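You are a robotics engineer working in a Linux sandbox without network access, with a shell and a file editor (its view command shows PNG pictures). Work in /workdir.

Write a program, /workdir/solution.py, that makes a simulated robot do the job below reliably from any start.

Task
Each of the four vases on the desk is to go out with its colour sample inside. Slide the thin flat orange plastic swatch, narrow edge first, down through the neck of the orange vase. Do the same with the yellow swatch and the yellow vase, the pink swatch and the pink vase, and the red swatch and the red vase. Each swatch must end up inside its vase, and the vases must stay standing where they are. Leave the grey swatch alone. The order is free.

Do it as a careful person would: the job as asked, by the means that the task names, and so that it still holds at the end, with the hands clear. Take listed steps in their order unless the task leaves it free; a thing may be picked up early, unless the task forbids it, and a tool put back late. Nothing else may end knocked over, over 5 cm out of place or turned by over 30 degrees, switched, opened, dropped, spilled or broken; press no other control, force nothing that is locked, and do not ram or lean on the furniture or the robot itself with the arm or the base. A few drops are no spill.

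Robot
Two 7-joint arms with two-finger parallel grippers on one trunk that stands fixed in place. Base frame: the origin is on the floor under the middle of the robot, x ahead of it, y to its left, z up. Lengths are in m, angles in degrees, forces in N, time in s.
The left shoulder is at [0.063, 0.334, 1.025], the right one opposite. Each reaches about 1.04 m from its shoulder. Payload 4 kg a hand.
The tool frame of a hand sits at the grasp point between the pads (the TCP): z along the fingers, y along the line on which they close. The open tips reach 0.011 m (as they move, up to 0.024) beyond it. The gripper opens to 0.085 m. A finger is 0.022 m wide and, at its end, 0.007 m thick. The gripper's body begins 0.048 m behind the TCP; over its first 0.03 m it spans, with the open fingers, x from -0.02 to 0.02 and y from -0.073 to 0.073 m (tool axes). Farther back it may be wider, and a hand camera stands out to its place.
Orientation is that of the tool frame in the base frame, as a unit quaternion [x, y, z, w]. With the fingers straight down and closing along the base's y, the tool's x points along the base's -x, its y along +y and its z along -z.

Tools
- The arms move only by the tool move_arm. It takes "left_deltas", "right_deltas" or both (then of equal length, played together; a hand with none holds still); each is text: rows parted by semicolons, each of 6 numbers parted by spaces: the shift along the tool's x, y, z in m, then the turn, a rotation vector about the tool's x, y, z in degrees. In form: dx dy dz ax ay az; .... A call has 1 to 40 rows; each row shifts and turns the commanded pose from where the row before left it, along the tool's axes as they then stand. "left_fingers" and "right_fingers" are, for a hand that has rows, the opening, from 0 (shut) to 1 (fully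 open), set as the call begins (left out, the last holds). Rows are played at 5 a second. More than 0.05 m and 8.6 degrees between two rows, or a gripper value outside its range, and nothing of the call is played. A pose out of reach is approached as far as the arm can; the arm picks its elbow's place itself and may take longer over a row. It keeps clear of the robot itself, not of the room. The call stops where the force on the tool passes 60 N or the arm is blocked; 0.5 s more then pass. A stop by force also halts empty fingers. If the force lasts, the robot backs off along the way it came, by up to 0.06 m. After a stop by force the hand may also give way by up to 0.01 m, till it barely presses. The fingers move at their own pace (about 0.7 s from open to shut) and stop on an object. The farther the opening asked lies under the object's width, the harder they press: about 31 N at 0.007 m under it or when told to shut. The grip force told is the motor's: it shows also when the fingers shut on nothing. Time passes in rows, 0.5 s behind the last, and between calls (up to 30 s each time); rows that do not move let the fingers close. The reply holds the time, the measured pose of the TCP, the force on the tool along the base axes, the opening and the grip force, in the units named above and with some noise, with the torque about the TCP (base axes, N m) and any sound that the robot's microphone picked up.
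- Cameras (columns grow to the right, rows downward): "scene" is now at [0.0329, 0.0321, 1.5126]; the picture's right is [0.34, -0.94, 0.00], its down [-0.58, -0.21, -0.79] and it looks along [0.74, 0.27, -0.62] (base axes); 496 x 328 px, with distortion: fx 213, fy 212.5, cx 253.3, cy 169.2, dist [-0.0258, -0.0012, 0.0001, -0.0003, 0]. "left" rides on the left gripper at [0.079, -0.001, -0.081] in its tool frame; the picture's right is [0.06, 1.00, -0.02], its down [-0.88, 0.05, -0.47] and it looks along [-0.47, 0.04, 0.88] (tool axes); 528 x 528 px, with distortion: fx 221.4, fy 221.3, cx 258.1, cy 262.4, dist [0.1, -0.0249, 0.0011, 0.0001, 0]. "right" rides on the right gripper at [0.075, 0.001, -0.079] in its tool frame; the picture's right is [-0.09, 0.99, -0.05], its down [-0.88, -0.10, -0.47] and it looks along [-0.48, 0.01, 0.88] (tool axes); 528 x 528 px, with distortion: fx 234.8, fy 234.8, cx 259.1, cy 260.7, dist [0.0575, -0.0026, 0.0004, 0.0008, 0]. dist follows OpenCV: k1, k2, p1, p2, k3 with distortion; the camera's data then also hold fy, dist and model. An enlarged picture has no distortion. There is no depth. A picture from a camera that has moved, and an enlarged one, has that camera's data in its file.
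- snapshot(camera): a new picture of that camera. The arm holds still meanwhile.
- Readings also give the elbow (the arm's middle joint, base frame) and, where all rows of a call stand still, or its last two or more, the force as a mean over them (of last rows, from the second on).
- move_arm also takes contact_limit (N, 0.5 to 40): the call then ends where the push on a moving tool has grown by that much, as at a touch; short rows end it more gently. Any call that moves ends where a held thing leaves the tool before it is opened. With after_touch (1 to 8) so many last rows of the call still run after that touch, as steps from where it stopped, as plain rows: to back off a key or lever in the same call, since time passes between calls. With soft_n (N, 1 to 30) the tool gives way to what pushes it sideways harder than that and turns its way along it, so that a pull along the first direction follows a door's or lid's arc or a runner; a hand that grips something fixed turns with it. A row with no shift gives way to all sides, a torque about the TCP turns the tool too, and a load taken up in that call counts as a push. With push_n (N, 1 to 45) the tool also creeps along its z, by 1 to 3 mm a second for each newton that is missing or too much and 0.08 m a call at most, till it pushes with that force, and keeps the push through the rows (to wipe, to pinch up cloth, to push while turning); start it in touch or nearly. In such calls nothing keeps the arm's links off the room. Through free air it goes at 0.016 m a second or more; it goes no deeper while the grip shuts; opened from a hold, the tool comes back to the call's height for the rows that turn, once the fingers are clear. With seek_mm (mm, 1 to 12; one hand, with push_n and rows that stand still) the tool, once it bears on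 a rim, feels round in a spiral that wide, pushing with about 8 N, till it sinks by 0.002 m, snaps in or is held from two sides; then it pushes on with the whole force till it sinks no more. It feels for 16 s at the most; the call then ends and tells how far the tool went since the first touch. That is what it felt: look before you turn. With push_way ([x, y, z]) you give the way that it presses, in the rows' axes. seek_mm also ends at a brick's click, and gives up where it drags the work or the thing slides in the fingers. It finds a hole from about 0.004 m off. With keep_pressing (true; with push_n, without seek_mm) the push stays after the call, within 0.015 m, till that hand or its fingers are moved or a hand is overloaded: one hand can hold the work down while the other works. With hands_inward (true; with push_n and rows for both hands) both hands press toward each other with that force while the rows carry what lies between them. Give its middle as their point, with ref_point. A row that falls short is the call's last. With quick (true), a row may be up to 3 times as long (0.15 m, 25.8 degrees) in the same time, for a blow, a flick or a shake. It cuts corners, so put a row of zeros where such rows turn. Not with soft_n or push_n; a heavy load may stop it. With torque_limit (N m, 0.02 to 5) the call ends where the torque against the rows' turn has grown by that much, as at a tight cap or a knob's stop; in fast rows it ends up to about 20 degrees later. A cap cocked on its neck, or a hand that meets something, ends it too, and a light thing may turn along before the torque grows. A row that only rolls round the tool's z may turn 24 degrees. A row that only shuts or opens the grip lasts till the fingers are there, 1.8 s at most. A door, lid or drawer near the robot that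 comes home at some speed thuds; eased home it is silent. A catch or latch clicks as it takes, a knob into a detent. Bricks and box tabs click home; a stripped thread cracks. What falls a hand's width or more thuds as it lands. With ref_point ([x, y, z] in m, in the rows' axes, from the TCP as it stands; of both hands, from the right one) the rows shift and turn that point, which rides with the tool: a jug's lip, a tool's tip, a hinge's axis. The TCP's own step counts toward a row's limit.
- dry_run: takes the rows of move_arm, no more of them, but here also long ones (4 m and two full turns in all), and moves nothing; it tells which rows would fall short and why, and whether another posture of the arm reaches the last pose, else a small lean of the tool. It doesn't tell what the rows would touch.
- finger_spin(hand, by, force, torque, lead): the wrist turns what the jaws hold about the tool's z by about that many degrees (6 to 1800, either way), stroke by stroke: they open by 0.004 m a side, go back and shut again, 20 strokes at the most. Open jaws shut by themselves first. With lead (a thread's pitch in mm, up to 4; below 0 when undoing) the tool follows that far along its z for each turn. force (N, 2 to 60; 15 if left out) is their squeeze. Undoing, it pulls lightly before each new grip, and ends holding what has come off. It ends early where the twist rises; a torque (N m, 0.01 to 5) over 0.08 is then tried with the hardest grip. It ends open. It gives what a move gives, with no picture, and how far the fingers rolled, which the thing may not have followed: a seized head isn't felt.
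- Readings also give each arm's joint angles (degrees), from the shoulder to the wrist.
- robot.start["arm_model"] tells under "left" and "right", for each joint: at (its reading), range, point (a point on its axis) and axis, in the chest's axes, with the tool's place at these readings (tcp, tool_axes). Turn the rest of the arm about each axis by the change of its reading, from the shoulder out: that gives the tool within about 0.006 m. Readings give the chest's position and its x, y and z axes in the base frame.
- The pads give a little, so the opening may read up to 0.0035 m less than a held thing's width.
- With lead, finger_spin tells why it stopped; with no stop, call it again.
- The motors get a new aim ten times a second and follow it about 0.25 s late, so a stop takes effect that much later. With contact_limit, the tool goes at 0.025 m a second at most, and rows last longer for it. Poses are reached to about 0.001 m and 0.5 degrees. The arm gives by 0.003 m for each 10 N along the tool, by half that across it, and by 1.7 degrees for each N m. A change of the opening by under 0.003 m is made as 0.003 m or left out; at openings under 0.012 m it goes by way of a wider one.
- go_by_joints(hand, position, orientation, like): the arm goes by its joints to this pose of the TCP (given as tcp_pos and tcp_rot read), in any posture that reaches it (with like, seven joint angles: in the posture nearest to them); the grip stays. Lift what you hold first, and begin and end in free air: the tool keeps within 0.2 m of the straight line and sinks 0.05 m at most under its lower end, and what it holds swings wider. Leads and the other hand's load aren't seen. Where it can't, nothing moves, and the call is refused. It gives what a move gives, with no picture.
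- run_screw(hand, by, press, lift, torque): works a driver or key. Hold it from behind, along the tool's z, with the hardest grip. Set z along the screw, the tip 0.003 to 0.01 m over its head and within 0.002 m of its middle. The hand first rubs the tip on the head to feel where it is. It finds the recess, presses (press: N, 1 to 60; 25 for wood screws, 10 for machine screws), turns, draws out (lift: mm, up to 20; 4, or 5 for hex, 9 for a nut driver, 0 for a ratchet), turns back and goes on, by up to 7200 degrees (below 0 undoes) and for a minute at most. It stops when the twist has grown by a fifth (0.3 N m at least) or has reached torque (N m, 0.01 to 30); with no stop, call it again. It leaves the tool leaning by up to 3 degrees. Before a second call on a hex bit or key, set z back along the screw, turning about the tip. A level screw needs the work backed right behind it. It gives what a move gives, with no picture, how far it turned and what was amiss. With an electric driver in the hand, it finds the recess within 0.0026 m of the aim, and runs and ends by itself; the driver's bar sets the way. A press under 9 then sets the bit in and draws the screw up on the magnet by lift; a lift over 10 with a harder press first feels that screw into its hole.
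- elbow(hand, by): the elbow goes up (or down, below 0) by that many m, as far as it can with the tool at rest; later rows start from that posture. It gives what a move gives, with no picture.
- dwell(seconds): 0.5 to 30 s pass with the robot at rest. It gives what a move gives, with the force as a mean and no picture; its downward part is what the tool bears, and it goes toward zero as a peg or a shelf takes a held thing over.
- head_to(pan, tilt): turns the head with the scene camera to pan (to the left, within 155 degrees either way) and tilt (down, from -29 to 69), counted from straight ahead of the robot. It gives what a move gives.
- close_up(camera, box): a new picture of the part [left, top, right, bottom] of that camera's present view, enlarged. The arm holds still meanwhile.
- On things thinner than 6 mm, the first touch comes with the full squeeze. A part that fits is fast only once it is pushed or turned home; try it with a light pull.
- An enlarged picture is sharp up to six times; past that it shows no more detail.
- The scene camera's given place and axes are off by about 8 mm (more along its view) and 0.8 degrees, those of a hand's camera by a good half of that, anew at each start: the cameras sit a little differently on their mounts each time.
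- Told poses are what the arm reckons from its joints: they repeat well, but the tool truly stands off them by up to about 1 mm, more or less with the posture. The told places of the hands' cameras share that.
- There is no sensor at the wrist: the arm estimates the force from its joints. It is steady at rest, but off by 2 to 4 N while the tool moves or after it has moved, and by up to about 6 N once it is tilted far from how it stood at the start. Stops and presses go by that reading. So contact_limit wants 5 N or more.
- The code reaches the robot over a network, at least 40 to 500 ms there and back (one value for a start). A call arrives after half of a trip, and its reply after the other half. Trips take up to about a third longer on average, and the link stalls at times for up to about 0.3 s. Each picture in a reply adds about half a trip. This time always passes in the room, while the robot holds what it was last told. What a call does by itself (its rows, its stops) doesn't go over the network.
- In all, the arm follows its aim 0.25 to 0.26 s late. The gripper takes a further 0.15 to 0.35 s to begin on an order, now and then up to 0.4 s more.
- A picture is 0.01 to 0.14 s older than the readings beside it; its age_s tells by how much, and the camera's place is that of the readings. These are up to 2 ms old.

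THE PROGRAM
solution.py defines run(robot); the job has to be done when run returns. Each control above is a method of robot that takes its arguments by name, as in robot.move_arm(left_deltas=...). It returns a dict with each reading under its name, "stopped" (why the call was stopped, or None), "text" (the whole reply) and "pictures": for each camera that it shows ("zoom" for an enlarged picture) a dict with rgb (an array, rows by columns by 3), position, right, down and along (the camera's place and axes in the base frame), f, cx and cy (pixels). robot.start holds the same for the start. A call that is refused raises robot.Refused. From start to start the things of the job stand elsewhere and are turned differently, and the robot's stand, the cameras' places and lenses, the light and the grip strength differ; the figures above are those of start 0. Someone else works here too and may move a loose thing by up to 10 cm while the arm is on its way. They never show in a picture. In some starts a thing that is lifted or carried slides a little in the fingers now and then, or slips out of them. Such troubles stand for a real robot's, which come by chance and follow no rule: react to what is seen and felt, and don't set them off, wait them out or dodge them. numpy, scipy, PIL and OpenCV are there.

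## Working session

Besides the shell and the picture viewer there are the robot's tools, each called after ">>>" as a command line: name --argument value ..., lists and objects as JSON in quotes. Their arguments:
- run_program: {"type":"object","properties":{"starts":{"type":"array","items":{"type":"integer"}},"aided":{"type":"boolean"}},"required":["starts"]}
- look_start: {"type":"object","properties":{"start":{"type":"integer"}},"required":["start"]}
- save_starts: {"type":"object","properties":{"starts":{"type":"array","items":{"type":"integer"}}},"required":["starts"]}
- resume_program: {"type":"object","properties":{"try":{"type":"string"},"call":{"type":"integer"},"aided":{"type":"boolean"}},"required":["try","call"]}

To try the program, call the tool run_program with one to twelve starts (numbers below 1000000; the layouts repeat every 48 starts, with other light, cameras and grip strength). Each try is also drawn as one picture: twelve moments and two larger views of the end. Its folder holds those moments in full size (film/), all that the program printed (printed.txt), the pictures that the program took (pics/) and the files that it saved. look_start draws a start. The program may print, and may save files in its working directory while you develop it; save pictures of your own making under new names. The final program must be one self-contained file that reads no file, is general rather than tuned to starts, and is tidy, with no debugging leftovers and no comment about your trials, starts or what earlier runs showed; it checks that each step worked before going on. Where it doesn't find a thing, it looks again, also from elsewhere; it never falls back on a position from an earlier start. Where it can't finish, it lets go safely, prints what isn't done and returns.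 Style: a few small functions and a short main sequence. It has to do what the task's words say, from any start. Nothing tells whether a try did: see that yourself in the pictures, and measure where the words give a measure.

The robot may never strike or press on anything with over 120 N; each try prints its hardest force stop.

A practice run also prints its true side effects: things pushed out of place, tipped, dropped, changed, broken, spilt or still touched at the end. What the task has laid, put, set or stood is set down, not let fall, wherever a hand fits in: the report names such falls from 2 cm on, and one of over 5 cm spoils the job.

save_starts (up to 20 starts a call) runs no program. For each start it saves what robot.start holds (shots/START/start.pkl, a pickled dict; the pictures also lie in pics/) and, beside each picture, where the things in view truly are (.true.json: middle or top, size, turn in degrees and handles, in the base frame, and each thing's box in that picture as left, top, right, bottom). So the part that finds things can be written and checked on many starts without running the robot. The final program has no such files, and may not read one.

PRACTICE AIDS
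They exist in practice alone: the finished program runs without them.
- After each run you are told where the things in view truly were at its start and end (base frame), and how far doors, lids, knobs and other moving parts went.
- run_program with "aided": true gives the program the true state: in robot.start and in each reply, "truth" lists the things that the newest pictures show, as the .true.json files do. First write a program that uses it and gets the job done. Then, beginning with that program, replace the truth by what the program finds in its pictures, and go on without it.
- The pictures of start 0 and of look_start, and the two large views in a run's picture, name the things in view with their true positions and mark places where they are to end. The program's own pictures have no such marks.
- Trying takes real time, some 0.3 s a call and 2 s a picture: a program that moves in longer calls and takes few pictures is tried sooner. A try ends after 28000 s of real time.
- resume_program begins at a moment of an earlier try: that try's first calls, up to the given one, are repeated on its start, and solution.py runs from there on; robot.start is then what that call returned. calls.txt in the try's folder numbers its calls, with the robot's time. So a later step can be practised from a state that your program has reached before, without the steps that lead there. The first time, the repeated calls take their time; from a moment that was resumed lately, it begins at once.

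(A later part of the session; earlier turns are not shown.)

```bash
cd /workdir && sed -n 420,1030p dev/main.py
```

```text
        things = sorted({seen.thing for seen in sightings})
        doubt = np.r_[np.repeat([0.007, 0.012], 3), np.tile(np.repeat([0.004, 0.007], 3), 2), 0.1, 0.3,
                      np.ravel([(0.1, 0.1, 200, 0.0001 if kind == "vase" else 0.003) for _, kind in things])]
        guess = np.r_[np.zeros(18), self.z, self.scale, np.ravel([(*self.places[thing], 0) for thing in things])]

        def misfits(steps):
            values = guess + steps * doubt
            for camera, error in zip(self.cameras.values(), values[:18].reshape(3, 6)):
                camera.mount_error = error
            self.z, self.scale = values[18:20]
            shapes = {}
            for thing, (*place, raised) in zip(things, values[20:].reshape(-1, 4)):
                self.places[thing] = np.array(place)
                shapes[thing] = self.shape(thing[1], shift(raised * UP) @ self.pose(self.places[thing]))
            return np.concatenate([steps, *(seen.view.misfit(shapes[seen.thing], seen.outline[::4]) for seen in sightings)])

        steps = np.zeros(len(guess))
        for loss in ("soft_l1", "cauchy"):
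            steps = least_squares(misfits, steps, loss=loss, ftol=1e-4, max_nfev=25).x
        misfits(steps)

    def measure_top(self, views):
        patches = [view.on_level(max(view.outlines["blue"], key=len), self.z) for view in views if view.outlines["blue"]]
        self.top = np.array([place[:2] for place in self.places.values()])
        corner = self.top.max(0)
        if patches:
            self.mat = cv2.boxPoints(cv2.minAreaRect(np.vstack(patches).astype(np.float32)))
            self.top = np.vstack([self.top, self.mat])
            corner = self.mat[np.argmax(self.mat @ (-1, 1))]
        self.keep_out = corner + TALL_THINGS


# ---------------------------------------------------------------- moving

class Arm:
    """One arm: its readings, its moves, and for planning a ball-hinge-ball model of it with the elbow up."""

    def __init__(self, robot, hand):
        model = robot.start["arm_model"][hand]
        points = np.array([*model["point"], model["tcp"]])
        self.robot, self.hand, self.side = robot, hand, 1 if hand == "left" else -1
        self.shoulder = np.r_[points[0, :2], points[1, 2]] + robot.start["chest position"]
        self.upper, self.fore, self.tool = np.linalg.norm(np.diff(points[1::2], axis=0), axis=1)
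        self.limits = np.array(model["range"])[:, 1]
        self.reply = robot.start
        self.home = shift([0.5, 0.35 * self.side, 1.18]) @ leaning(-18 * self.side, 45)

    def reading(self, name):
        return np.array(self.reply[f"{self.hand}_{name}"])

    @property
    def pose(self):
        pose = shift(self.reading("tcp_pos"))
        pose[:3, :3] = Rotation.from_quat(self.reading("tcp_rot")).as_matrix()
        return pose

    def holds(self):
        return self.reading("finger_force") > 5 and self.reading("grip_width") > 0.002

    def is_wound(self):
        """Whether the shoulder's joints have drifted far from the posture of the model."""
        return abs(self.reading("joint angles")[:3]).max() > 100

    def links(self, poses):
        """Elbow and wrist for poses of the tool."""
        wrist = position(poses) - self.tool * poses[..., :3, 2]
        span = np.linalg.norm(wrist - self.shoulder, axis=-1, keepdims=True)
        ahead = (wrist - self.shoulder) / span
        cosine = np.clip((self.upper ** 2 + span ** 2 - self.fore ** 2) / (2 * self.upper * span), -1, 0.9999)
        upward = unit(UP - ahead[..., 2:] * ahead)
        return self.shoulder + self.upper * (cosine * ahead + np.sqrt(1 - cosine ** 2) * upward), wrist

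    def joints(self, poses):
        elbow, wrist = self.links(poses)
        upper, fore = unit(elbow - self.shoulder), unit(wrist - elbow)
        hinge = unit(np.cross(upper, fore))
        ahead = np.cross(hinge, UP)
        first = np.degrees(vector(np.arctan2(ahead[..., 1], ahead[..., 0]), np.arctan2((upper * ahead).sum(-1), upper[..., 2]),
                                  0, np.arccos((upper * fore).sum(-1))))
        last = euler(np.stack([np.cross(hinge, fore), hinge, fore], -2) @ poses[..., :3, :3])
        return np.concatenate([first, wrap(last + [0, 0, 180])], -1)

    def sweeps(self, goals):
        """Paths from the present pose to the goals along which all joints turn evenly."""
        angles = np.linspace(self.joints(self.pose), self.joints(goals), 13).T
        wrist = (shift(self.shoulder) @ turn("ZYZ", *angles[:3]) @ shift(self.upper * UP)
                 @ turn("Y", angles[3]) @ shift(self.fore * UP))
        return wrist @ turn("ZYZ", angles[4], angles[5], angles[6] + 180) @ shift(self.tool * UP)

    def raised(self, poses, z):
        """The poses lifted to the height z, and drawn in toward the shoulder as far as the reach demands."""
        poses = shift(vector(0, 0, np.maximum(z - position(poses)[..., 2], 0))) @ poses
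        x, y, up = np.moveaxis(self.links(poses)[1] - self.shoulder, -1, 0)
        allowed = np.sqrt(np.maximum((self.upper + self.fore - 0.02) ** 2 - up ** 2, 0))
        excess = np.maximum(1 - allowed / np.hypot(x, y), 0)
        return shift(vector(-excess * x, -excess * y, 0)) @ poses

    def unwind(self):
        """Go home by the joints, into the posture of the model."""
        like = self.joints(self.home) * [-self.side, 1, self.side, 1, self.side, 1, self.side]
        with suppress(self.robot.Refused):
            self.reply = self.robot.go_by_joints(hand=self.hand, position=position(self.home).tolist(), like=like.tolist(),
                                                 orientation=Rotation.from_matrix(self.home[:3, :3]).as_quat().tolist())

    def follow(self, *path, step=0.04, **options):
        """Go straight from pose to pose; tells whether the tool got to the last."""
        rows, tolerance = [], 0.004 + 0.02 * np.linalg.norm(position(path[-1] - self.pose))
        for start, end in zip([self.pose, *path], path):
            offset, rotation = difference(start, end)
            count = 1 + int(max(np.linalg.norm(offset) / step, np.linalg.norm(rotation) / 8))
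            turned = Rotation.from_rotvec(np.outer(np.arange(count) / count, rotation), True)
            rows += [np.r_[along, rotation] / count for along in turned.inv().apply(offset @ start[:3, :3])]
        rows = [" ".join(f"{value:.6f}" for value in row) for row in (*rows, np.zeros(6))]
        for first in range(0, len(rows), 40):
            self.reply = self.robot.move_arm(**{f"{self.hand}_deltas": "; ".join(rows[first:first + 40])}, **options)
            if self.reply["stopped"]:
                break
        return not self.reply["stopped"] and alike(self.pose, path[-1], tolerance, 2)

    def move(self, *path, **options):
        """Follow a path that has to be gone to its end, and with what is held."""
        held = self.holds()
        arrived = self.follow(*path, **options)
        if held and not self.holds():
            raise Setback("the swatch slipped out")
        if not arrived:
            raise Setback(f"the arm fell short ({self.reply['stopped'] or 'out of reach'})")

    def touch_down(self, depth):
        """Sink slowly by up to this depth; tells whether something was met."""
        self.follow(shift(-depth * UP) @ self.pose, step=0.0015, contact_limit=6)
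        return bool(self.reply["stopped"])

    def set_jaws(self, opening):
        self.follow(self.pose, **{f"{self.hand}_fingers": float(min(opening / FULL_OPENING, 1))})


# ---------------------------------------------------------------- planning

def clearance(desk, arm, poses, opening, ignore=(), held=None):
    """The least room round hand, forearm and held swatch (given in the tool frame), for each pose."""
    fingers, finger_radii = finger_balls(opening)
    body = transform(poses, BODY_BALLS[:, :3])
    balls = [(transform(poses, fingers), finger_radii), (body, BODY_BALLS[:, 3]),
             (np.linspace(*arm.links(poses), 6, axis=-2), np.full(6, FOREARM_RADIUS))]
    if held is not None:
        spine = vector(np.linspace(-1, 1, 3) * (LENGTH - WIDTH) / 2 * desk.scale, 0, 0)
        balls.append((transform(poses @ held, spine), np.full(3, 0.6 * WIDTH * desk.scale)))
    centres, radii = np.concatenate([b[0] for b in balls], -2), np.concatenate([b[1] for b in balls])
    x, y, z = np.moveaxis(centres, -1, 0)
    gaps = [arm.side * y + 0.25, *(np.maximum(near - x, right - y) for near, right in desk.keep_out)]
    girth = desk.scale * np.interp((z - desk.z) / desk.scale, *np.transpose(VASE_RINGS[1::2]))
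    for thing, place in desk.places.items():
        if thing in ignore:
            continue
        if thing[1] == "vase":
            gaps.append(np.hypot(np.maximum(apart(centres, place) - girth, 0), np.maximum(z - desk.rim_z(), 0)))
        else:
            gaps.append(3 * desk.off_swatch(place, centres) - 2 * radii + 0.005)  # a swatch may be passed more closely
    return np.minimum((np.min(gaps, 0) - radii).min(-1), (body[..., 2] - BODY_BALLS[:, 3]).min(-1) - desk.z)


def shortfall(values, least, ample):
    """0 where the values are ample all along a path, 1 where one is the least allowed, and inf under that."""
    lack = np.maximum(ample - values.min(-1), 0) / (ample - least)
    return np.where(lack > 1, np.inf, lack ** 2)


def path_cost(desk, arm, paths, opening, ignore=(), held=None):
    """Grows as a path passes close to things, stretches the arm, straightens the wrist or nears a joint's end."""
    spare = arm.upper + arm.fore - np.linalg.norm(arm.links(paths)[1] - arm.shoulder, axis=-1)
    joints = np.unwrap(arm.joints(paths), period=360, axis=-2)
    cost = 3 * (shortfall(spare, 0.004, 0.02) + shortfall(joints[..., 5], 5, 22)
                + shortfall((arm.limits - abs(joints)).min(-1), 6, 20) + shortfall(-abs(joints).max(-1), -165, -115))
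    possible = np.isfinite(cost)
    room = clearance(desk, arm, paths[possible], np.broadcast_to(opening, cost.shape)[possible, None], ignore, held)
    cost[possible] += 12 * (shortfall(room, 0, 0.03) + shortfall(room, 0, 0.01))
    return cost


def descents(desk, arm, poses):
    """Straight paths from above the vases down to the poses."""
    return np.linspace(arm.raised(poses, desk.rim_z() + 0.08), poses, 7, axis=-3)


def on_corner(heading, tilt, opening):
    """The leaning tool with the lower corners of its pads at the origin's height, one on each side of it."""
    return leaning(heading, tilt) @ shift(vector(PAD_WIDTH / 2 * np.sign(tilt), 0, -tip_reach(opening)))


def repeat_cost(desk, poses):
    return sum(3 * (np.linalg.norm((poses - tried) * [1, 1, 1, 10], axis=(-2, -1)) < 0.3) for tried in desk.tried)


def grips(desk, arm, colour, places, skews, tilts, offsets):
    """Ways to pinch a swatch with the pads' lower corners on the desk, with their costs.

    The hand leans by a tilt toward the swatch's length turned by a skew; the pads close at an offset
    (a share of the length) from the middle. At a skew of 90 degrees they close on the two ends.
    """
    end, skew, tilt, offset = grid((0, 180), skews, tilts, offsets)
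    on_edge = abs(offset) < np.interp(abs(skew), (0, 40), (0.35, 0.05))
    end, skew, tilt, offset = end[on_edge], skew[on_edge], tilt[on_edge], offset[on_edge]
    slant = np.radians(abs(skew) % 90)
    width = desk.scale * np.where(skew == 90, LENGTH, WIDTH)
    needed = width / np.cos(slant) + PAD_WIDTH * np.tan(slant)
    opening = np.minimum(needed + 0.016, FULL_OPENING)
    spot = desk.pose(places)[..., None, :, :] @ turn("Z", end) @ shift(vector(offset * LENGTH * desk.scale, 0, 0))
    spot = spot @ turn("Z", skew) @ shift(vector(-THICKNESS * np.sign(tilt), 0, 0))
    poses = spot @ on_corner(0, tilt, width)
    pads_on_mat = desk.off_mat(transform(spot, vector(0, np.outer(opening / 2 + 0.008, (-1, 1)), 0))) < 0.004
    on_mat = desk.off_mat(places[..., None, :]) < -0.004
    uneven = (pads_on_mat[..., 0] != pads_on_mat[..., 1]) & ~on_mat
    touching = shift(vector(0, 0, -closing_sink(poses, opening, width))) @ poses
    cost = (path_cost(desk, arm, descents(desk, arm, touching), opening, [(colour, "swatch")])
            + 8 * shortfall((opening - needed)[:, None], 0.003, 0.016) + 8 * uneven + repeat_cost(desk, poses)
            + ((tilt - 30) / 25) ** 2 + abs(offset) + (10 + 20 * on_mat) * slant ** 2)
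    return Grip(poses, opening, width, cost)


def end_grips(desk, arm, colour, places):
    """Grips at one end, from which the swatch can be hung upright."""
    return grips(desk, arm, colour, places, [0], np.arange(15, 56, 5), [END])


def shifting_grips(desk, arm, colour, place):
    return grips(desk, arm, colour, place, (*range(-50, 51, 10), 90), np.arange(-24, 55, 3), np.linspace(-0.32, 0.32, 5))


def best_grips(choice, count):
    return [Grip(*(field[index] for field in choice)) for index in np.argsort(choice.cost)[:count]
            if np.isfinite(choice.cost[index])]


def as_held(desk, colour, grip):
    """The swatch's pose in the tool frame after a grip at its end, its x pointing to the free end."""
    heading = np.degrees(np.arctan2(grip.pose[1, 0], grip.pose[0, 0]))
    return np.linalg.inv(grip.pose) @ desk.pose(np.r_[desk.places[colour, "swatch"][:2], heading])


def entries(desk, arm, colour, held):
    """Ways into the vase from all round, with their costs.

    Each begins over the vase, with the hand steep enough for its camera to see all of it, turns the
    swatch upright in front of the mouth, and lowers it till the fingers near the rim.
    """
    from_lower_end = np.linalg.inv(held @ shift(desk.scale * np.array([LENGTH / 2, 0, THICKNESS / 2])))
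    fingers, radii = finger_balls(WIDTH * desk.scale)
    lowest = (transform(from_lower_end, fingers)[:, 0] + radii).max() + 0.004
    slant = min(90, 40 + np.degrees(np.arcsin(held[2, 0])))
    aside, height, pitch = np.transpose([(0.01, 0.05, slant), (0, 0.01, 90), (0, lowest / 2, 90), (0, lowest, 90)])
    mouth = shift(np.r_[desk.places[colour, "vase"][:2], desk.rim_z()]) @ turn("Z", np.arange(0, 360, 15)[:, None])
    paths = mouth @ shift(vector(aside, 0, height)) @ turn("Y", pitch) @ from_lower_end
    return paths, path_cost(desk, arm, paths, WIDTH * desk.scale + 0.012, [(colour, "vase")])


def handy_places(desk, arm, colour):
    """Free places near a swatch, off the mat's edge, where it could be gripped at its end; with their costs."""
    x, y, yaw = grid(np.arange(-0.21, 0.13, 0.03), np.arange(-0.21, 0.22, 0.03), np.arange(-50, 51, 25))
    places = vector(x, y, yaw) + desk.places[colour, "swatch"] * [1, 1, 0]
    free = ((outside(desk.top, places[:, :2]) < 0.01) & (abs(desk.off_mat(places)) > 0.55 * LENGTH * desk.scale)
            & (apart(places[:, None], desk.others((colour, "swatch"))).min(1) > 1.15 * LENGTH * desk.scale))
    if not free.any():
        raise Setback("there is no free place to shift the swatch to")
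    return places[free], end_grips(desk, arm, colour, places[free]).cost.min(-1) + 8 * np.hypot(x, y)[free]


def plan_shift(desk, arm, colour, grip, places, costs):
< truncated lines 269-297 >
..._swatch, handy_for=nearer))


def plan_stroke(desk, arm, colour, spot, stroke, press, cost):
    """The best way to draw the shut fingertips from a spot along a stroke, pressed down by some length."""
    heading, tilt = grid(np.arange(-180, 180, 15), np.arange(-20, 51, 5))
    poses = shift(spot) @ on_corner(heading, tilt, 0)
    paths = np.concatenate([descents(desk, arm, shift(part * stroke) @ poses) for part in (0, 0.5, 1)], 1)
    costs = path_cost(desk, arm, paths, 0, [(colour, "swatch")]) + repeat_cost(desk, poses) + ((tilt - 25) / 25) ** 2
    grip = Grip(poses[np.argmin(costs)], 0, 0, costs.min())
    return Plan(cost + grip.cost, arm, grip, partial(slide_swatch, press=press, stroke=stroke))


def nudges(desk, arms, colour):
    """Strokes just over the desk and across a swatch that stands or leans, to lay it flat."""
    pose = desk.pose(desk.places[colour, "swatch"])
    for arm, angle, aside in itertools.product(arms, (50, 90, 130, 230, 270, 310), (-0.02, 0, 0.02)):
        start, end = transform(pose @ turn("Z", angle), vector((-0.04, 0.01), aside, 0))
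        yield plan_stroke(desk, arm, colour, start, end - start, -0.012, 100 * abs(aside) + abs(angle % 180 - 90) / 20)


def slides(desk, arms, colour):
    """Strokes on top of a swatch or against an edge, to where it is easier to grip."""
    swatch = (colour, "swatch")
    place, others = desk.places[swatch], position(desk.pose(desk.others(swatch)))
    size, on_mat = desk.scale * np.array([LENGTH, WIDTH, THICKNESS]), desk.off_mat(place) < 0
    tops = transform(desk.pose(place), size * vector([0, -0.36, -0.36, 0.36, 0.36], [0, -0.25, 0.25, -0.25, 0.25], 1))
    clinging = 8 * on_mat * (1 + sum(apart(position(tried), place) < 0.04 for tried in desk.tried))
    for arm, angle, distance in itertools.product(arms, range(0, 360, 45), (0.03, 0.06)):
        way = turn("Z", place[2] + angle)[:3, 0]
        track = np.linspace(place, place + distance * way, 5)
        gaps = desk.off_swatch(track, others)
        if (gaps < np.minimum(0.04 * desk.scale, gaps[0] - 0.002)).any():
            continue
        outlook = min(shifting_grips(desk, arm, colour, track[-1]).cost.min(), 40 - 200 * gaps[-1].min()) / 2
        outlook += 8 * (not on_mat and desk.off_mat(track[-1]) < min(0.03, desk.off_mat(place)))
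        contacts = [(top, 0.003, clinging + 60 * apart(top, place)) for top in tops]
        if angle % 90 == 0:
            behind = tops[0] - size[2] * UP - (size[angle // 90 % 2] / 2 + 0.014) * way
            contacts.append((behind, 0, 1 + 8 * (on_mat != (desk.off_mat(behind) < 0.004))))
        for spot, press, doubt in contacts:
            yield plan_stroke(desk, arm, colour, spot, distance * way, press, 7 + doubt + outlook)


def make_plan(desk, arms, colour):
    """The best next thing to do with a swatch: insert it if that is easy, else make it easier."""
    plans = [Plan(np.inf, None, None, None)]
    kinds = [(nudges, 1000)] if colour in desk.askew else [(insertions, 6), (shifts, 9), (slides, 1000)]
    for options, good_enough in kinds:
        plans += options(desk, arms, colour)
        best = min(plans, key=lambda plan: plan.cost)
        if best.cost < good_enough:
            return best
    raise Setback("the swatch can't be reached where it lies")


# ---------------------------------------------------------------- steps

def travel(desk, arm, goals, costs=0, held=None):
    """Swing to the goal that costs least with the way to it, arching over what is in the way; gives its index."""
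    sweeps = arm.sweeps(goals)
    arches = np.array([[0], [0.06], [0.14]])
    rise = arches[..., None] * np.sqrt(1 - np.linspace(-1, 1, sweeps.shape[1]) ** 2)
    routes = arm.raised(sweeps, position(sweeps)[..., 2] + rise)[:, :, 1:]
    room = clearance(desk, arm, routes, arm.reading("grip_width"), held=held)
    costs = costs + 10 * arches + 12 * shortfall(room, 0, 0.045) + abs(arm.joints(goals) - arm.joints(arm.pose)).sum(-1) / 150
    if held is not None:  # should the swatch slip out, it is to land on the desk and not in a vase
        track = position(routes @ held)[..., :2]
        costs += outside(desk.top, track).max(-1).clip(0) / 0.015
        costs += sum(12 * shortfall(apart(track, place), 0, 0.07) for thing, place in desk.places.items() if thing[1] == "vase")
    if np.isinf(costs.min()):
        raise Setback("the arm has no clear way")
    arch, index = np.unravel_index(np.argmin(costs), costs.shape)
    arm.move(*routes[arch, index, :-1], goals[index])
    return index


def park(desk, *arms):
    for arm in arms:
        if not alike(arm.pose, arm.home, 0.01, 3):
            travel(desk, arm, arm.home[None])
            arm.unwind()


def views_of(desk, arm, spot):
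    """Pictures of a spot on the desk by the hand's camera, from the right, the left and straight above."""
    for heading, tilt, roll, ahead in ((30, 30, -40, 0), (-30, 30, 40, 0), (0, 22, 0, 0.05)):
        tool = leaning(heading, tilt, roll)
        sight, camera = transform(tool, np.array([(-0.25, 0, 1), HAND_CAMERA]))
        pose = shift(np.r_[spot[0] + ahead, spot[1], desk.z] + sight * 0.42 / sight[2] - camera) @ tool
        try:
            if arm.is_wound():
                park(desk, arm)
            travel(desk, arm, arm.raised(pose, 0)[None])
        except Setback:
            continue
        yield desk.view(arm.hand)


def overview(desk, arms):
    """Find the vases, and with them the desk's height, from afar; gives the views that showed them."""
    for arm in arms:
        arm.unwind()
    park(desk, *arms)
    for ahead, pan in ((0, 0), (-0.08, 10), (0.05, -10)):
        desk.robot.head_to(pan=pan, tilt=45)
        for arm in arms:
            arm.follow(shift([ahead, 0, 0]) @ arm.home)
        views = [desk.view(name) for name in desk.cameras]
        sightings = desk.find_vases(views)
        if len(desk.places) >= 3:
            desk.adjust(sightings)
            if all([desk.read(view) for view in views]):
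                return views
    raise Setback("the vases were not found")


def survey(desk, arms):
    """Measure the desk and the things on it, from afar and then closely from several sides."""
    views = overview(desk, arms)
    desk.measure_top(views)
    for offset in SEARCH_OFFSETS:
        for arm in arms:
            own = sorted(desk.places.values(), key=lambda place: -arm.side * place[1])[:len(desk.places) // 2]
            for view in views_of(desk, arm, np.mean(own, 0)[:2] + offset):
                desk.read(view)
                views.append(view)
            park(desk, arm)
        for _ in range(2):
            desk.places = {thing: place for thing, place in desk.places.items() if thing[1] == "vase"}
            desk.adjust([seen for view in views for seen in desk.read(view)])
        for colour in COLOURS:
            if (colour, "swatch") not in desk.places:
                desk.find_askew(views[3:], colour)
        if all(thing in desk.places for thing in itertools.product(COLOURS, SHAPES)):
            break
    desk.measure_top(views[1:3])


def search(desk, arm, colour):
    """Look for a swatch on the desk: from where the hand is, round the spot under it, and farther off."""
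    swatch = (colour, "swatch")
    desk.places.pop(swatch, None)
    desk.askew.discard(colour)
    desk.look("scene", arm.hand)
    spots = [desk.places[colour, "vase"]] if colour in desk.inserted else position(arm.pose)[:2] + SEARCH_OFFSETS
    views, seen = (view for spot in spots for view in views_of(desk, arm, spot)), []
    while swatch not in desk.places and (view := next(views, None)):
        desk.read(view)
        seen.append(view)
        if swatch not in desk.places and len(seen) >= 3:
            desk.find_askew(seen, colour)


def approach(desk, arm, colour, grip):
    """Come down over the swatch, looking again on the way; gives the grip as the last look corrects it."""
    swatch = (colour, "swatch")
    travel(desk, arm, descents(desk, arm, grip.pose)[:1])
    for height in (0.035, 0.01):
        before = desk.places[swatch]
        if swatch not in desk.look("scene", arm.hand) and height < 0.02 and grip.opening:
            raise Setback("the swatch is not where it was")
        now = np.r_[desk.places[swatch][:2], before[2] + wrap(desk.places[swatch][2] - before[2], 180)]
        pose = desk.pose(now) @ np.linalg.inv(desk.pose(before)) @ grip.pose
        way = np.linspace(shift(position(arm.pose - pose)) @ pose, pose, 7)
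        if not alike(pose, grip.pose, 0.012, 8) or clearance(desk, arm, way, grip.opening, [swatch]).min() < 0:
            raise Setback("things have moved")
        grip = grip._replace(pose=pose)
        arm.set_jaws(grip.opening)
        arm.move(pose + (way[0] - pose) * height / position(way[0] - pose)[2], step=height / 1.5)
    return grip


def feel_for_desk(arm, grip):
    """Sink till the fingers touch, then rise so far that they will be just clear at the grip's width."""
    arm.move(shift(0.008 * UP) @ grip.pose)
    if not arm.touch_down(0.03):
        raise Setback("the desk was not felt")
    rise = closing_sink(grip.pose, arm.reading("grip_width"), grip.width) + 0.0006
    arm.move(shift((position(arm.pose - grip.pose)[2] + rise) * UP) @ grip.pose)


def pinch(desk, arm, colour, grip):
    arm.set_jaws(grip.width - 0.009)
    if not arm.holds():
        raise Setback("the fingers missed the swatch")
    desk.inserted.discard(colour)


def slide_swatch(desk, arm, colour, grip, press, stroke):
    pressing = shift(-press * UP) @ arm.pose
    if not arm.follow(pressing, shift(stroke) @ pressing, step=0.005, contact_limit=18):
        raise Setback("the swatch could not be slid all the way")


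def shift_swatch(desk, arm, colour, grip, handy_for):
    """Carry the swatch to just over a place where an arm can grip it at its end."""
    pinch(desk, arm, colour, grip)
    desk.look(arm.hand)
    cost, path = plan_shift(desk, arm, colour, grip, *handy_places(desk, handy_for, colour))
    if np.isinf(cost):
        raise Setback("there is no way to a handy place")
    arm.move(*path, step=0.02)


def held_pose(desk, arm, view, colour, taken):
    """The held swatch's pose in the tool frame: as it was taken, but slid and turned as the hand's camera shows.

    Its shifts across and in depth only take up the camera's errors.
    """
    def moved(along, pitch, yaw, across=0, deep=0):
        return taken @ shift(pivot) @ turn("YZ", pitch, yaw) @ shift([along, across, deep] - pivot)

    tool, pivot = arm.pose, vector(END * LENGTH * desk.scale, 0, 0)
    half = arm.reading("grip_width") / 2
    pads = [transform(tool, vector(*grid((-PAD_WIDTH / 2, PAD_WIDTH / 2), (side * half, side * (half + 0.01)),
                                         (-0.03, tip_reach(2 * half))))) for side in (-1, 1)]
    outline = np.vstack([np.empty((0, 2)), *view.outlines[colour], *view.doubtful[colour]])
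    foreign = pads + desk.body((colour, "vase"))
    outline = outline[(view.misfit(foreign, outline) > 5) & (view.misfit(desk.shape("swatch", tool @ taken), outline) < 30)]
    values, _, share = view.fit(lambda values: desk.shape("swatch", tool @ moved(*values)), np.zeros(5),
                                (0.005, 3, 3, 0.002, 0.002), outline)
    return moved(*values[:3]) if share > 0.35 and abs(values).max() < 35 else taken


def line_up(desk, arm, colour, taken):
    """Bring the swatch over its vase, where the hand's camera shows both; gives the way in from there."""
    held = taken
    paths, costs = entries(desk, arm, colour, held)
    for _ in range(3):
        side = travel(desk, arm, paths[:, 0], costs, held)
        desk.look("scene")
        view = desk.view(arm.hand)
        in_sight = any(seen.thing == (colour, "vase") for seen in desk.read(view))
        held = held_pose(desk, arm, view, colour, taken)
        paths, costs = entries(desk, arm, colour, held)
        if in_sight and np.isfinite(costs[side]) and alike(arm.pose, paths[side, 0], 0.03, 20):
            return paths[side]
    raise Setback("the swatch could not be lined up with the vase")


def insert(desk, arm, colour, grip):
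    """Lift the swatch, slide it down through the neck and let go."""
    vase, taken = (colour, "vase"), as_held(desk, colour, grip)
    pinch(desk, arm, colour, grip)
    del desk.places[colour, "swatch"]
    arm.move(descents(desk, arm, arm.pose)[0])
    for _ in range(3):
        _, over_mouth, _, in_neck = line_up(desk, arm, colour, taken)
        target = desk.places[vase]
        arm.move(over_mouth, step=0.015)
        entered = arm.follow(in_neck, step=0.004, contact_limit=7)
        desk.look("scene", arm.hand)
        if entered and apart(desk.places[vase], target) < 0.01:
            arm.set_jaws(grip.width + 0.012)
        arm.move(shift(0.02 * UP) @ over_mouth, step=0.02)
        if not arm.holds():
            return
    raise Setback("the swatch did not go into the neck")


def withdraw(desk, arm, grip):
    """Set down what is still held, from high up where it was taken, and rise clear with open fingers."""
    if arm.holds() and position(arm.pose - grip.pose)[2] > 0.04:
        down = descents(desk, arm, grip.pose)
        arm.follow(*arm.raised(arm.sweeps(down[:1])[0], desk.rim_z() + 0.15), down[0], down[-2])
    if arm.holds():
        arm.touch_down(0.05)
        arm.follow(shift(0.0005 * UP) @ arm.pose)
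        arm.set_jaws(grip.width + 0.014)
    arm.follow(descents(desk, arm, arm.pose)[0])
    arm.set_jaws(FULL_OPENING)


def handle(desk, arms, colour):
    """Insert a swatch or else move it to a better place, and see whether and where it is left on the desk."""
    _, arm, grip, action = make_plan(desk, arms, colour)
    park(desk, *(other for other in arms if other is not arm or other.is_wound()))
    desk.tried.append(grip.pose)
    try:
        grip = approach(desk, arm, colour, grip)
        feel_for_desk(arm, grip)
        action(desk, arm, colour, grip)
    finally:
        if position(arm.pose)[2] > desk.rim_z() and apart(position(arm.pose), desk.places[colour, "vase"]) < 0.04:
            desk.inserted.add(colour)
        withdraw(desk, arm, grip)
        search(desk, arm, colour)


def run(robot):
    desk, arms = Desk(robot), [Arm(robot, "left"), Arm(robot, "right")]
    try:
        survey(desk, arms)
        for _, colour, _ in itertools.product(range(ROUNDS), COLOURS, range(GRIPS_IN_A_ROW)):
            if (colour, "swatch") in desk.places and (colour, "vase") in desk.places:
                try:
                    handle(desk, arms, colour)
                except Setback as setback:
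                    print(f"{colour}: {setback}")
        park(desk, *arms)
    except (Setback, robot.Refused) as trouble:
        print(f"Stopped: {trouble}")
    left = [colour for colour in COLOURS if colour not in desk.inserted or (colour, "swatch") in desk.places]
    print(f"Not in their vases: {', '.join(left)}" if left else "All four swatches are in their vases.")
```

```bash
cd /workdir && sed -n 685,720p dev/main.py; ls runs | tail -20; ls dev
```

```text
def plan_shift(desk, arm, colour, grip, places, costs):
    """The cost and the path of the best way, low or over the vases, to take the swatch to one of the places."""
    best, bias = grid(np.argsort(costs)[:150], (-25, 25))
    start, places = desk.places[colour, "swatch"], places[best]
    held = np.linalg.inv(grip.pose) @ desk.pose(start)
    turns = wrap(places[:, 2] - start[2] - bias, 180) + bias  # about a quarter turn may go either way round
    stages = np.linspace(start, np.column_stack([places[:, :2], start[2] + turns]), 7, axis=1)
    low = shift(0.015 * UP) @ desk.pose(stages) @ np.linalg.inv(held)
    up, down = descents(desk, arm, low[:, 0])[:, ::-1], descents(desk, arm, low[:, -1])
    high = np.concatenate([up, arm.raised(low[:, 2:-1:2], position(up)[0, -1, 2]), down], 1)
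    costs = costs[best] + abs(turns) / 90 + path_cost(desk, arm, down, grip.opening, [(colour, "swatch")])
    swatches = [thing for thing in desk.places if thing[1] == "swatch"]
    return min((option for paths, extra in ((low, 0), (high, 5))
                for option in zip(costs + extra + path_cost(desk, arm, paths[:, 1:], grip.width, swatches, held), paths)),
               key=lambda option: option[0])


def insertions(desk, arms, colour):
    for arm in arms:
        for grip in best_grips(end_grips(desk, arm, colour, desk.places[colour, "swatch"]), 5):
            yield Plan(grip.cost + entries(desk, arm, colour, as_held(desk, colour, grip))[1].min(), arm, grip, insert)


def shifts(desk, arms, colour):
    nearer = min(arms, key=lambda arm: apart(arm.shoulder, desk.places[colour, "vase"]))
    handy = handy_places(desk, nearer, colour)
    for arm in arms:
        for grip in best_grips(shifting_grips(desk, arm, colour, desk.places[colour, "swatch"]), 12):
            cost = 3 + grip.cost + plan_shift(desk, arm, colour, grip, *handy)[0] / 3
            yield Plan(cost, arm, grip, partial(shift_swatch, handy_for=nearer))


def plan_stroke(desk, arm, colour, spot, stroke, press, cost):
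    """The best way to draw the shut fingertips from a spot along a stroke, pressed down by some length."""
016_start25
016_start26
016_start27
016_start29
016_start30
016_start31
016_start32
016_start33
016_start34
016_start35
016_start69
016_start8
017_start48
017_start51
017_start53
017_start58
017_start60
017_start61
017_start62
017_start76
a.png
askew.py
brief.py
calib.py
calib2.py
col0.py
col1.py
col2.py
ctx.py
desks.pkl
drift.py
ed.py
elbow.py
fails.py
feas.py
geom.py
head.py
held.py
heldeval.py
heldpic.py
heldtrue.py
inside.py
kin.py
lib.py
losses.py
m0.png
m1.png
m2.png
main.py
main_v1.py
main_v2a.py
main_v2b.py
main_v2c.py
main_v2d.py
mkdesks.py
mock.py
mont.py
near.py
ortho.py
ov.py
pinches.py
rec.py
redness.py
replay.py
show.py
sights.py
sightstat.py
slips.py
stress.py
summ.py
t1.py
t2.py
t3.py
t4.py
t5.py
t6.py
t7.py
t8.py
tintplot.py
tints.py
vis0.py
```

```bash
cd /workdir && cat dev/rec.py; cat dev/stress.py; cat dev/brief.py; cat dev/ctx.py; cat dev/show.py
```

```text
# ---- DEV RECORDER
import pickle as _pickle, time as _time
class _Rec:
    def __init__(s, robot):
        s.r = robot; s.start = robot.start; s.Refused = robot.Refused; s.log = [('start', {}, s.plain(robot.start))]
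    def plain(s, r):
        return {a: (b if a != 'pictures' else {c: dict(p) for c, p in b.items()}) for a, b in r.items()}
    def __getattr__(s, name):
        def f(**k):
            try:
                r = getattr(s.r, name)(**k)
            except s.Refused as e:
                print('REFUSED', name, str(e)[:200]); raise
            s.log.append((name, k, s.plain(r)))
            hand = k.get('hand') or ('left' if 'left_deltas' in k else 'right' if 'right_deltas' in k else None)
            if hand and 'time' in r:
                extra = [l for l in r['text'].split('\n') if not l.startswith(('left_', 'right_', 'chest', 'head', 'time')) and 'joints allow' not in l]
                print(f'  #{len(s.log)-1} t={r["time"]} {name} {hand[0]}', r[hand+'_tcp_pos'], np.round(r[hand+'_joint angles']).astype(int), 'w', r[hand+'_grip_width'], 'F', r[hand+'_force'],
                      'n', len(k.get(hand+'_deltas','').split(';')), r['stopped'] or '', extra or '')
            return r
        return f
_run = run
def run(robot):
    rec = _Rec(robot)
    try:
        _run(rec)
    finally:
        _pickle.dump(rec.log, open('log.pkl', 'wb'))
        print(' '*2600+'.')

_held_pose = held_pose
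def held_pose(desk, arm, view, colour, taken):
    h = _held_pose(desk, arm, view, colour, taken)
    o, a = difference(np.eye(4), np.linalg.inv(taken) @ h)
    print('  HELD', colour, 'tilt', round(np.degrees(np.arcsin(taken[2, 0]))), np.round(o * 1e3, 1), np.round(a, 1))
    return h
_make_plan = make_plan
def make_plan(desk, arms, colour):
    cost, arm, g, action = p = _make_plan(desk, arms, colour)
    e = euler(g.pose[:3, :3]); pl = desk.places[colour, 'swatch']
    print('PLAN', colour, arm.hand, getattr(action, 'func', action).__name__, *np.round(pl[:2], 3), round(wrap(pl[2], 180)), 'cost', round(float(cost), 1), 'heading', round(e[0]), 'skew', round(wrap(e[0] - pl[2], 180)), 'tilt', round(180 - e[1]) * (1 if abs(e[2]) > 90 else -1))
    return p
_run2 = run
def run(robot):
    if 'scene' not in robot.start['pictures']:
        robot.start['pictures'].update(robot.snapshot(camera='scene')['pictures'])
    _run2(robot)

# ---- DEV: let go on the way to the vase, to practise finding and regripping
_move = Arm.move
_state = {}
def _drop_move(self, *path, **options):
    rng = _state.setdefault('rng', np.random.default_rng(int(abs(sum(self.robot.start['pictures']['scene']['position'])) * 1e5)))
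    if self.holds() and len(path) == 12 and not options and _state.get('n', 0) < 4 and rng.random() < 0.6:
        _state['n'] = _state.get('n', 0) + 1
        k = int(rng.integers(7, 13))
        _move(self, *path[:k])
        print('  DROP at', k)
        self.set_jaws(self.reading('grip_width') + 0.008)
        raise Setback('test drop %d' % k)
    _move(self, *path, **options)
Arm.move = _drop_move
import sys,glob,re
for d in sorted(glob.glob(f'runs/{sys.argv[1]}_*')):
    out=[]
    for l in open(d+'/printed.txt'):
        w=l.split()
        if l.startswith('PLAN'): out.append(f"| {w[1][0]}{w[2][0].upper()} {w[3][:5]} c{w[8]} s{w[12]} t{w[14]}")
        elif l.startswith('  HELD'):
            v=[float(x) for x in re.findall(r'-?\d+\.\d*',l)]
            if max(map(abs,v))>4: out.append(f"H(a{v[0]:.0f} p{v[4]:.0f} y{v[5]:.0f} {last})")
        elif l.startswith('  #'): last=w[0]
        elif w and w!=['.']: out.append(f"<{l.strip().split(': ',1)[-1][:60] if not l.startswith(('Not','Stop')) else l.strip()} {last}>")
    print(d[9:],*[o for i,o in enumerate(out) if i==0 or o!=out[i-1]])
"""ctx.py run start regex before : log lines before matches"""
import sys,re
L=open(f'runs/{sys.argv[1]}_start{sys.argv[2]}/printed.txt').read().split('\n')
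for i,l in enumerate(L):
    if re.search(sys.argv[3],l):
        for x in L[max(0,i-int(sys.argv[4])):i+1]: print(re.sub(r' +',' ',x.replace('move_arm','').replace(', ',','))[:190])
        print()
"""show.py run start:index ... : pictures of a log with the traced outlines"""
import sys; sys.path.insert(0,'dev')
from lib import *
import main as M
ims=[]; cur=None
for a in sys.argv[2:]:
    s,i=a.split(':'); i=int(i); d=f'runs/{sys.argv[1]}_start{s}'
    if d!=cur: log=load(d); desk=calibrated(d,log,M); cur=d
    while not log[i][2]['pictures']: i+=1
    h=log[i][1].get('camera','scene'); p=list(log[i][2]['pictures'].values())[0]
    for j,cam,z,q in pics(log):
        if cam==h and i-20<j<i: desk.cameras[h].balance(q['rgb'])
    v=M.View(desk.cameras[h],p); im=p['rgb'].copy()
    for col,rgb in zip(M.COLOURS,((0,255,0),(0,255,255),(255,255,255),(0,0,255))):
        for o in v.outlines[col]:
            for q in distort(p,o): cv2.circle(im,tuple(np.round(q).astype(int)),0,rgb)
    f=375/im.shape[1]; im=cv2.resize(im,None,fx=f,fy=f,interpolation=cv2.INTER_AREA); t=np.zeros((330,375,3),np.uint8); t[:min(330,len(im))]=im[:330]
    cv2.putText(t,f'{s}:{i}',(3,14),0,.5,(0,0,0),3); cv2.putText(t,f'{s}:{i}',(3,14),0,.5,(255,255,255),1); ims.append(t)
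tile(ims,4)
```

```bash
cd /workdir && export OMP_NUM_THREADS=1 && python dev/brief.py 017 | cut -c1-1500; grep -n "PLAN" runs/017_start76/printed.txt | head -30
```

```text
start48 | pL inser c2.2 s0 t25 <DROP at 8 #39> <test drop 8 #49> | rL inser c1.4 s0 t15 <DROP at 7 #65> <test drop 7 #68> | rL inser c11.3 s0 t15 | oL shift c3.3 s0 t36 | oR inser c0.3 s0 t30 <DROP at 11 #142> <test drop 11 #148> | oR inser c1.0 s0 t35 | yR shift c6.6 s90 t30 | yR inser c1.7 s0 t55 <DROP at 10 #219> <test drop 10 #222> | yR inser c0.3 s0 t30 <All four swatches are in their vases. #259>
start51 | pL inser c0.6 s0 t20 <DROP at 10 #39> <test drop 10 #49> | rL shift c8.9 s0 t24 | rL inser c0.6 s0 t20 <DROP at 8 #87> <test drop 8 #90> | rL slide c13.7 s60 t20 | rL slide c16.6 s-74 t30 | oR inser c0.8 s0 t45 | yR inser c0.4 s0 t40 | rL slide c16.6 s45 t25 | rL shift c6.1 s90 t24 | rL inser c0.4 s0 t25 <All four swatches are in their vases. #271>
start53 | pL inser c1.9 s0 t20 | rL slide c19.7 s32 t25 | rL slide c25.5 s32 t20 <the swatch could not be slid all the way #89> | rL shift c14.0 s0 t24 <the swatch slipped out #108> | rL slide c16.7 s41 t25 | oR inser c0.3 s0 t25 <the swatch slipped out #145> | oR inser c0.3 s0 t30 <the swatch slipped out #163> | oR inser c0.3 s0 t30 <the swatch slipped out #181> | oR shift c3.3 s90 t27 | yR shift c5.2 s0 t15 | yR inser c1.0 s0 t15 H(a-2 p9 y-0 #242) | rL shift c9.7 s0 t24 | rL inser c1.2 s0 t20 <DROP at 8 #299> <test drop 8 #302> <the swatch can't be reached where it lies #302> | oR inser c0.3 s0 t25 <the swatch can't be reached where it lies #338> <Not in their vases: red #341>
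start58 | pL inser c0.5 s0 t20 | rL shift c7.2 s0 t15 | rL inser c0.4 s0 t25 <things have moved #88> | rL inser c0.5 s0 t20 <DROP at 8 #105> <test drop 8 #108> | rL slide c28.0 s-8 t30 | oR inser c0.4 s0 t20 | yR shift c4.6 s0 t9 | yR inser c0.3 s0 t30 | rL slide c31.7 s-9 t30 | rL slide c35.7 s-12 t30 | rL slide c40.9 s-13 t30 | rL slide c38.7 s1 t40 | rL slide c58.2 s-18 t30 | rL slide c58.5 s-22 t30 <the swatch can't be reached where it lies #319> <Not in their vases: red #323>
start60 | pL shift c3.7 s90 t27 | pL inser c0.4 s0 t20 | rL shift c10.1 s90 t21 | oR inser c0.3 s0 t30 <DROP at 10 #136> <test drop 10 #139> | oR inser c1.2 s0 t20 | yR shift c5.4 s0 t18 | yR inser c0.9 s0 t15 | rR slide c9.9 s-79 t30 | rR shift c5.7 s90 t33 <there is no way to a handy place #265> | rR shift c7.9 s0 t30 | rL inser c1.9 s0 t45 <DROP at 8 #307> <test drop 8 #329> | oL shift c5.5 s0 t30 | rL inser c0.3 s0 t25 <DROP at 10 #383> <test drop 10 #389> | rL shift c6.5 s0 t12 | rL inser c0.3 s0 t30 <DROP at 11 #427> <test drop 11 #437> <Not in their vases: orange #440>
start61 | pL inser c0.4 s0 t20 <DROP at 8 #39> <test drop 8 #42> | pL shift c7.5 s90 t12 <there is no way to a handy place #63> | pL slide c10.9 s16 t25 | pL slide c13.1 s60 t5 | rL inser c0.4 s0 t20 | oR inser c0.3 s0 t25 | yR inser c0.3 s0 t30 <DROP at 11 #182> <test drop 11 #192> | yR slide c0.3 s-88 t35 | yR shift c4.9 s0 t3 | yR inser c0.4 s0 t20 <DROP at 9 #247> <test drop 9 #250> | pL slide c8.9 s29 t25 | pL slide c11.6 s14 t35 | pL shift c8.5 s10 t48 | pL inser c0.3 s0 t30 <DROP at 8 #325> <test drop 8 #328> | yR slide c10.7 s88 t35 | yR shift c6.0 s90 t36 | yR inser c2.5 s0 t15 | pL inser c0.3 s0 t30 <All four swatches are in their vases. #441>
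start62 | pL inser c0.5 s0 t20 <DROP at 12 #39> <test drop 12 #49> | rL slide c19.1 s-84 t20 | rL shift c11.8 s10 t54 | rL inser c0.5 s0 t40 | oR shift c3.7 s0 t21 | oR inser c0.3 s0 t30 <DROP at 9 #161> <test drop 9 #164> | oL slide c11.1 s-10 t50 | oL shift c5.2 s0 t45 | yR shift c7.2 s0 t12 | yR inser c0.5 s0 t25 <DROP at 9 #246> <test drop 9 #252> | yR slide c7.9 s-57 t35 | yR shift c4.5 s0 t18 | oR inser c0.3 s0 t30 | yR inser c0.4 s0 t20 H(a0 p4 y0 #340) <All four swatches are in their vases. #360>
start76 | pL shift c3.9 s90 t42 | pL inser c1.0 s0 t25 | rL shift c6.9 s90 t30 | rL shift c4.2 s10 t39 | rL inser c0.3 s0 t30 <DROP at 7 #138> <test drop 7 #141> | rL inser c0.3 s0 t30 | oR shift c3.3 s90 t30 | oR inser c0.3 s0 t30 <DROP at 10 #215> <test drop 10 #218> | oR slide c9.9 s-85 t45 | oR slide c10.6 s80 t50 | yR inser c3.9 s0 t15 <DROP at 9 #269> <test drop 9 #279> | yL slide c2.1 s7 t50 | yL inser c2.0 s0 t50 | oR slide c11.3 s34 t15 | oR slide c12.2 s19 t10 | oR slide c11.8 s-87 t30 | oR slide c12.3 s78 t35 | oR slide c12.6 s-88 t45 | oR slide c12.9 s77 t50 | oR slide c13.5 s0 t10 | oR slide c13.5 s15 t10 | oR slide c11.5 s89 t50 | oR slide c11.4 s89 t50 | oR slide c9.7 s89 t35 | oR slide c12.2 s75 t35 <Not in their vases: orange #538>
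15:PLAN pink left shift_swatch 0.872 0.165 -76 cost 3.9 heading 14 skew 90 tilt 42
31:PLAN pink left insert 0.873 0.165 -50 cost 1.0 heading -50 skew 0 tilt 25
53:PLAN red left shift_swatch 0.891 0.377 72 cost 6.9 heading -18 skew 90 tilt 30
69:PLAN red left shift_swatch 0.892 0.408 -50 cost 4.2 heading -40 skew 10 tilt 39
85:PLAN red left insert 0.892 0.407 -25 cost 0.3 heading -25 skew 0 tilt 30
102:PLAN red left insert 0.779 0.407 -52 cost 0.3 heading -52 skew 0 tilt 30
124:PLAN orange right shift_swatch 0.825 -0.261 88 cost 3.3 heading -2 skew 90 tilt 30
142:PLAN orange right insert 0.826 -0.26 51 cost 0.3 heading 51 skew 0 tilt 30
159:PLAN orange right slide_swatch 0.779 -0.469 -35 cost 9.9 heading 60 skew -85 tilt 45
171:PLAN orange right slide_swatch 0.778 -0.471 -35 cost 10.6 heading 45 skew 80 tilt 50
183:PLAN yellow right insert 0.837 -0.403 -18 cost 3.9 heading -18 skew 0 tilt 15
203:PLAN yellow left slide_swatch 0.761 -0.123 -82 cost 2.1 heading -75 skew 7 tilt 50
217:PLAN yellow left insert 0.74 -0.127 -83 cost 2.0 heading -83 skew 0 tilt 50
238:PLAN orange right slide_swatch 0.778 -0.47 -34 cost 11.3 heading 0 skew 34 tilt 15
252:PLAN orange right slide_swatch 0.778 -0.471 -34 cost 12.2 heading -15 skew 19 tilt 10
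264:PLAN orange right slide_swatch 0.775 -0.474 -33 cost 11.8 heading 60 skew -87 tilt 30
276:PLAN orange right slide_swatch 0.775 -0.474 -33 cost 12.3 heading 45 skew 78 tilt 35
288:PLAN orange right slide_swatch 0.776 -0.474 -32 cost 12.6 heading 60 skew -88 tilt 45
300:PLAN orange right slide_swatch 0.774 -0.476 -32 cost 12.9 heading 45 skew 77 tilt 50
312:PLAN orange right slide_swatch 0.773 -0.475 -30 cost 13.5 heading -30 skew 0 tilt 10
324:PLAN orange right slide_swatch 0.771 -0.48 -30 cost 13.5 heading -15 skew 15 tilt 10
336:PLAN orange right slide_swatch 0.769 -0.483 -29 cost 11.5 heading 60 skew 89 tilt 50
348:PLAN orange right slide_swatch 0.768 -0.484 -29 cost 11.4 heading 60 skew 89 tilt 50
360:PLAN orange right slide_swatch 0.767 -0.486 -29 cost 9.7 heading 60 skew 89 tilt 35
372:PLAN orange right slide_swatch 0.766 -0.487 -30 cost 12.2 heading 45 skew 75 tilt 35
```

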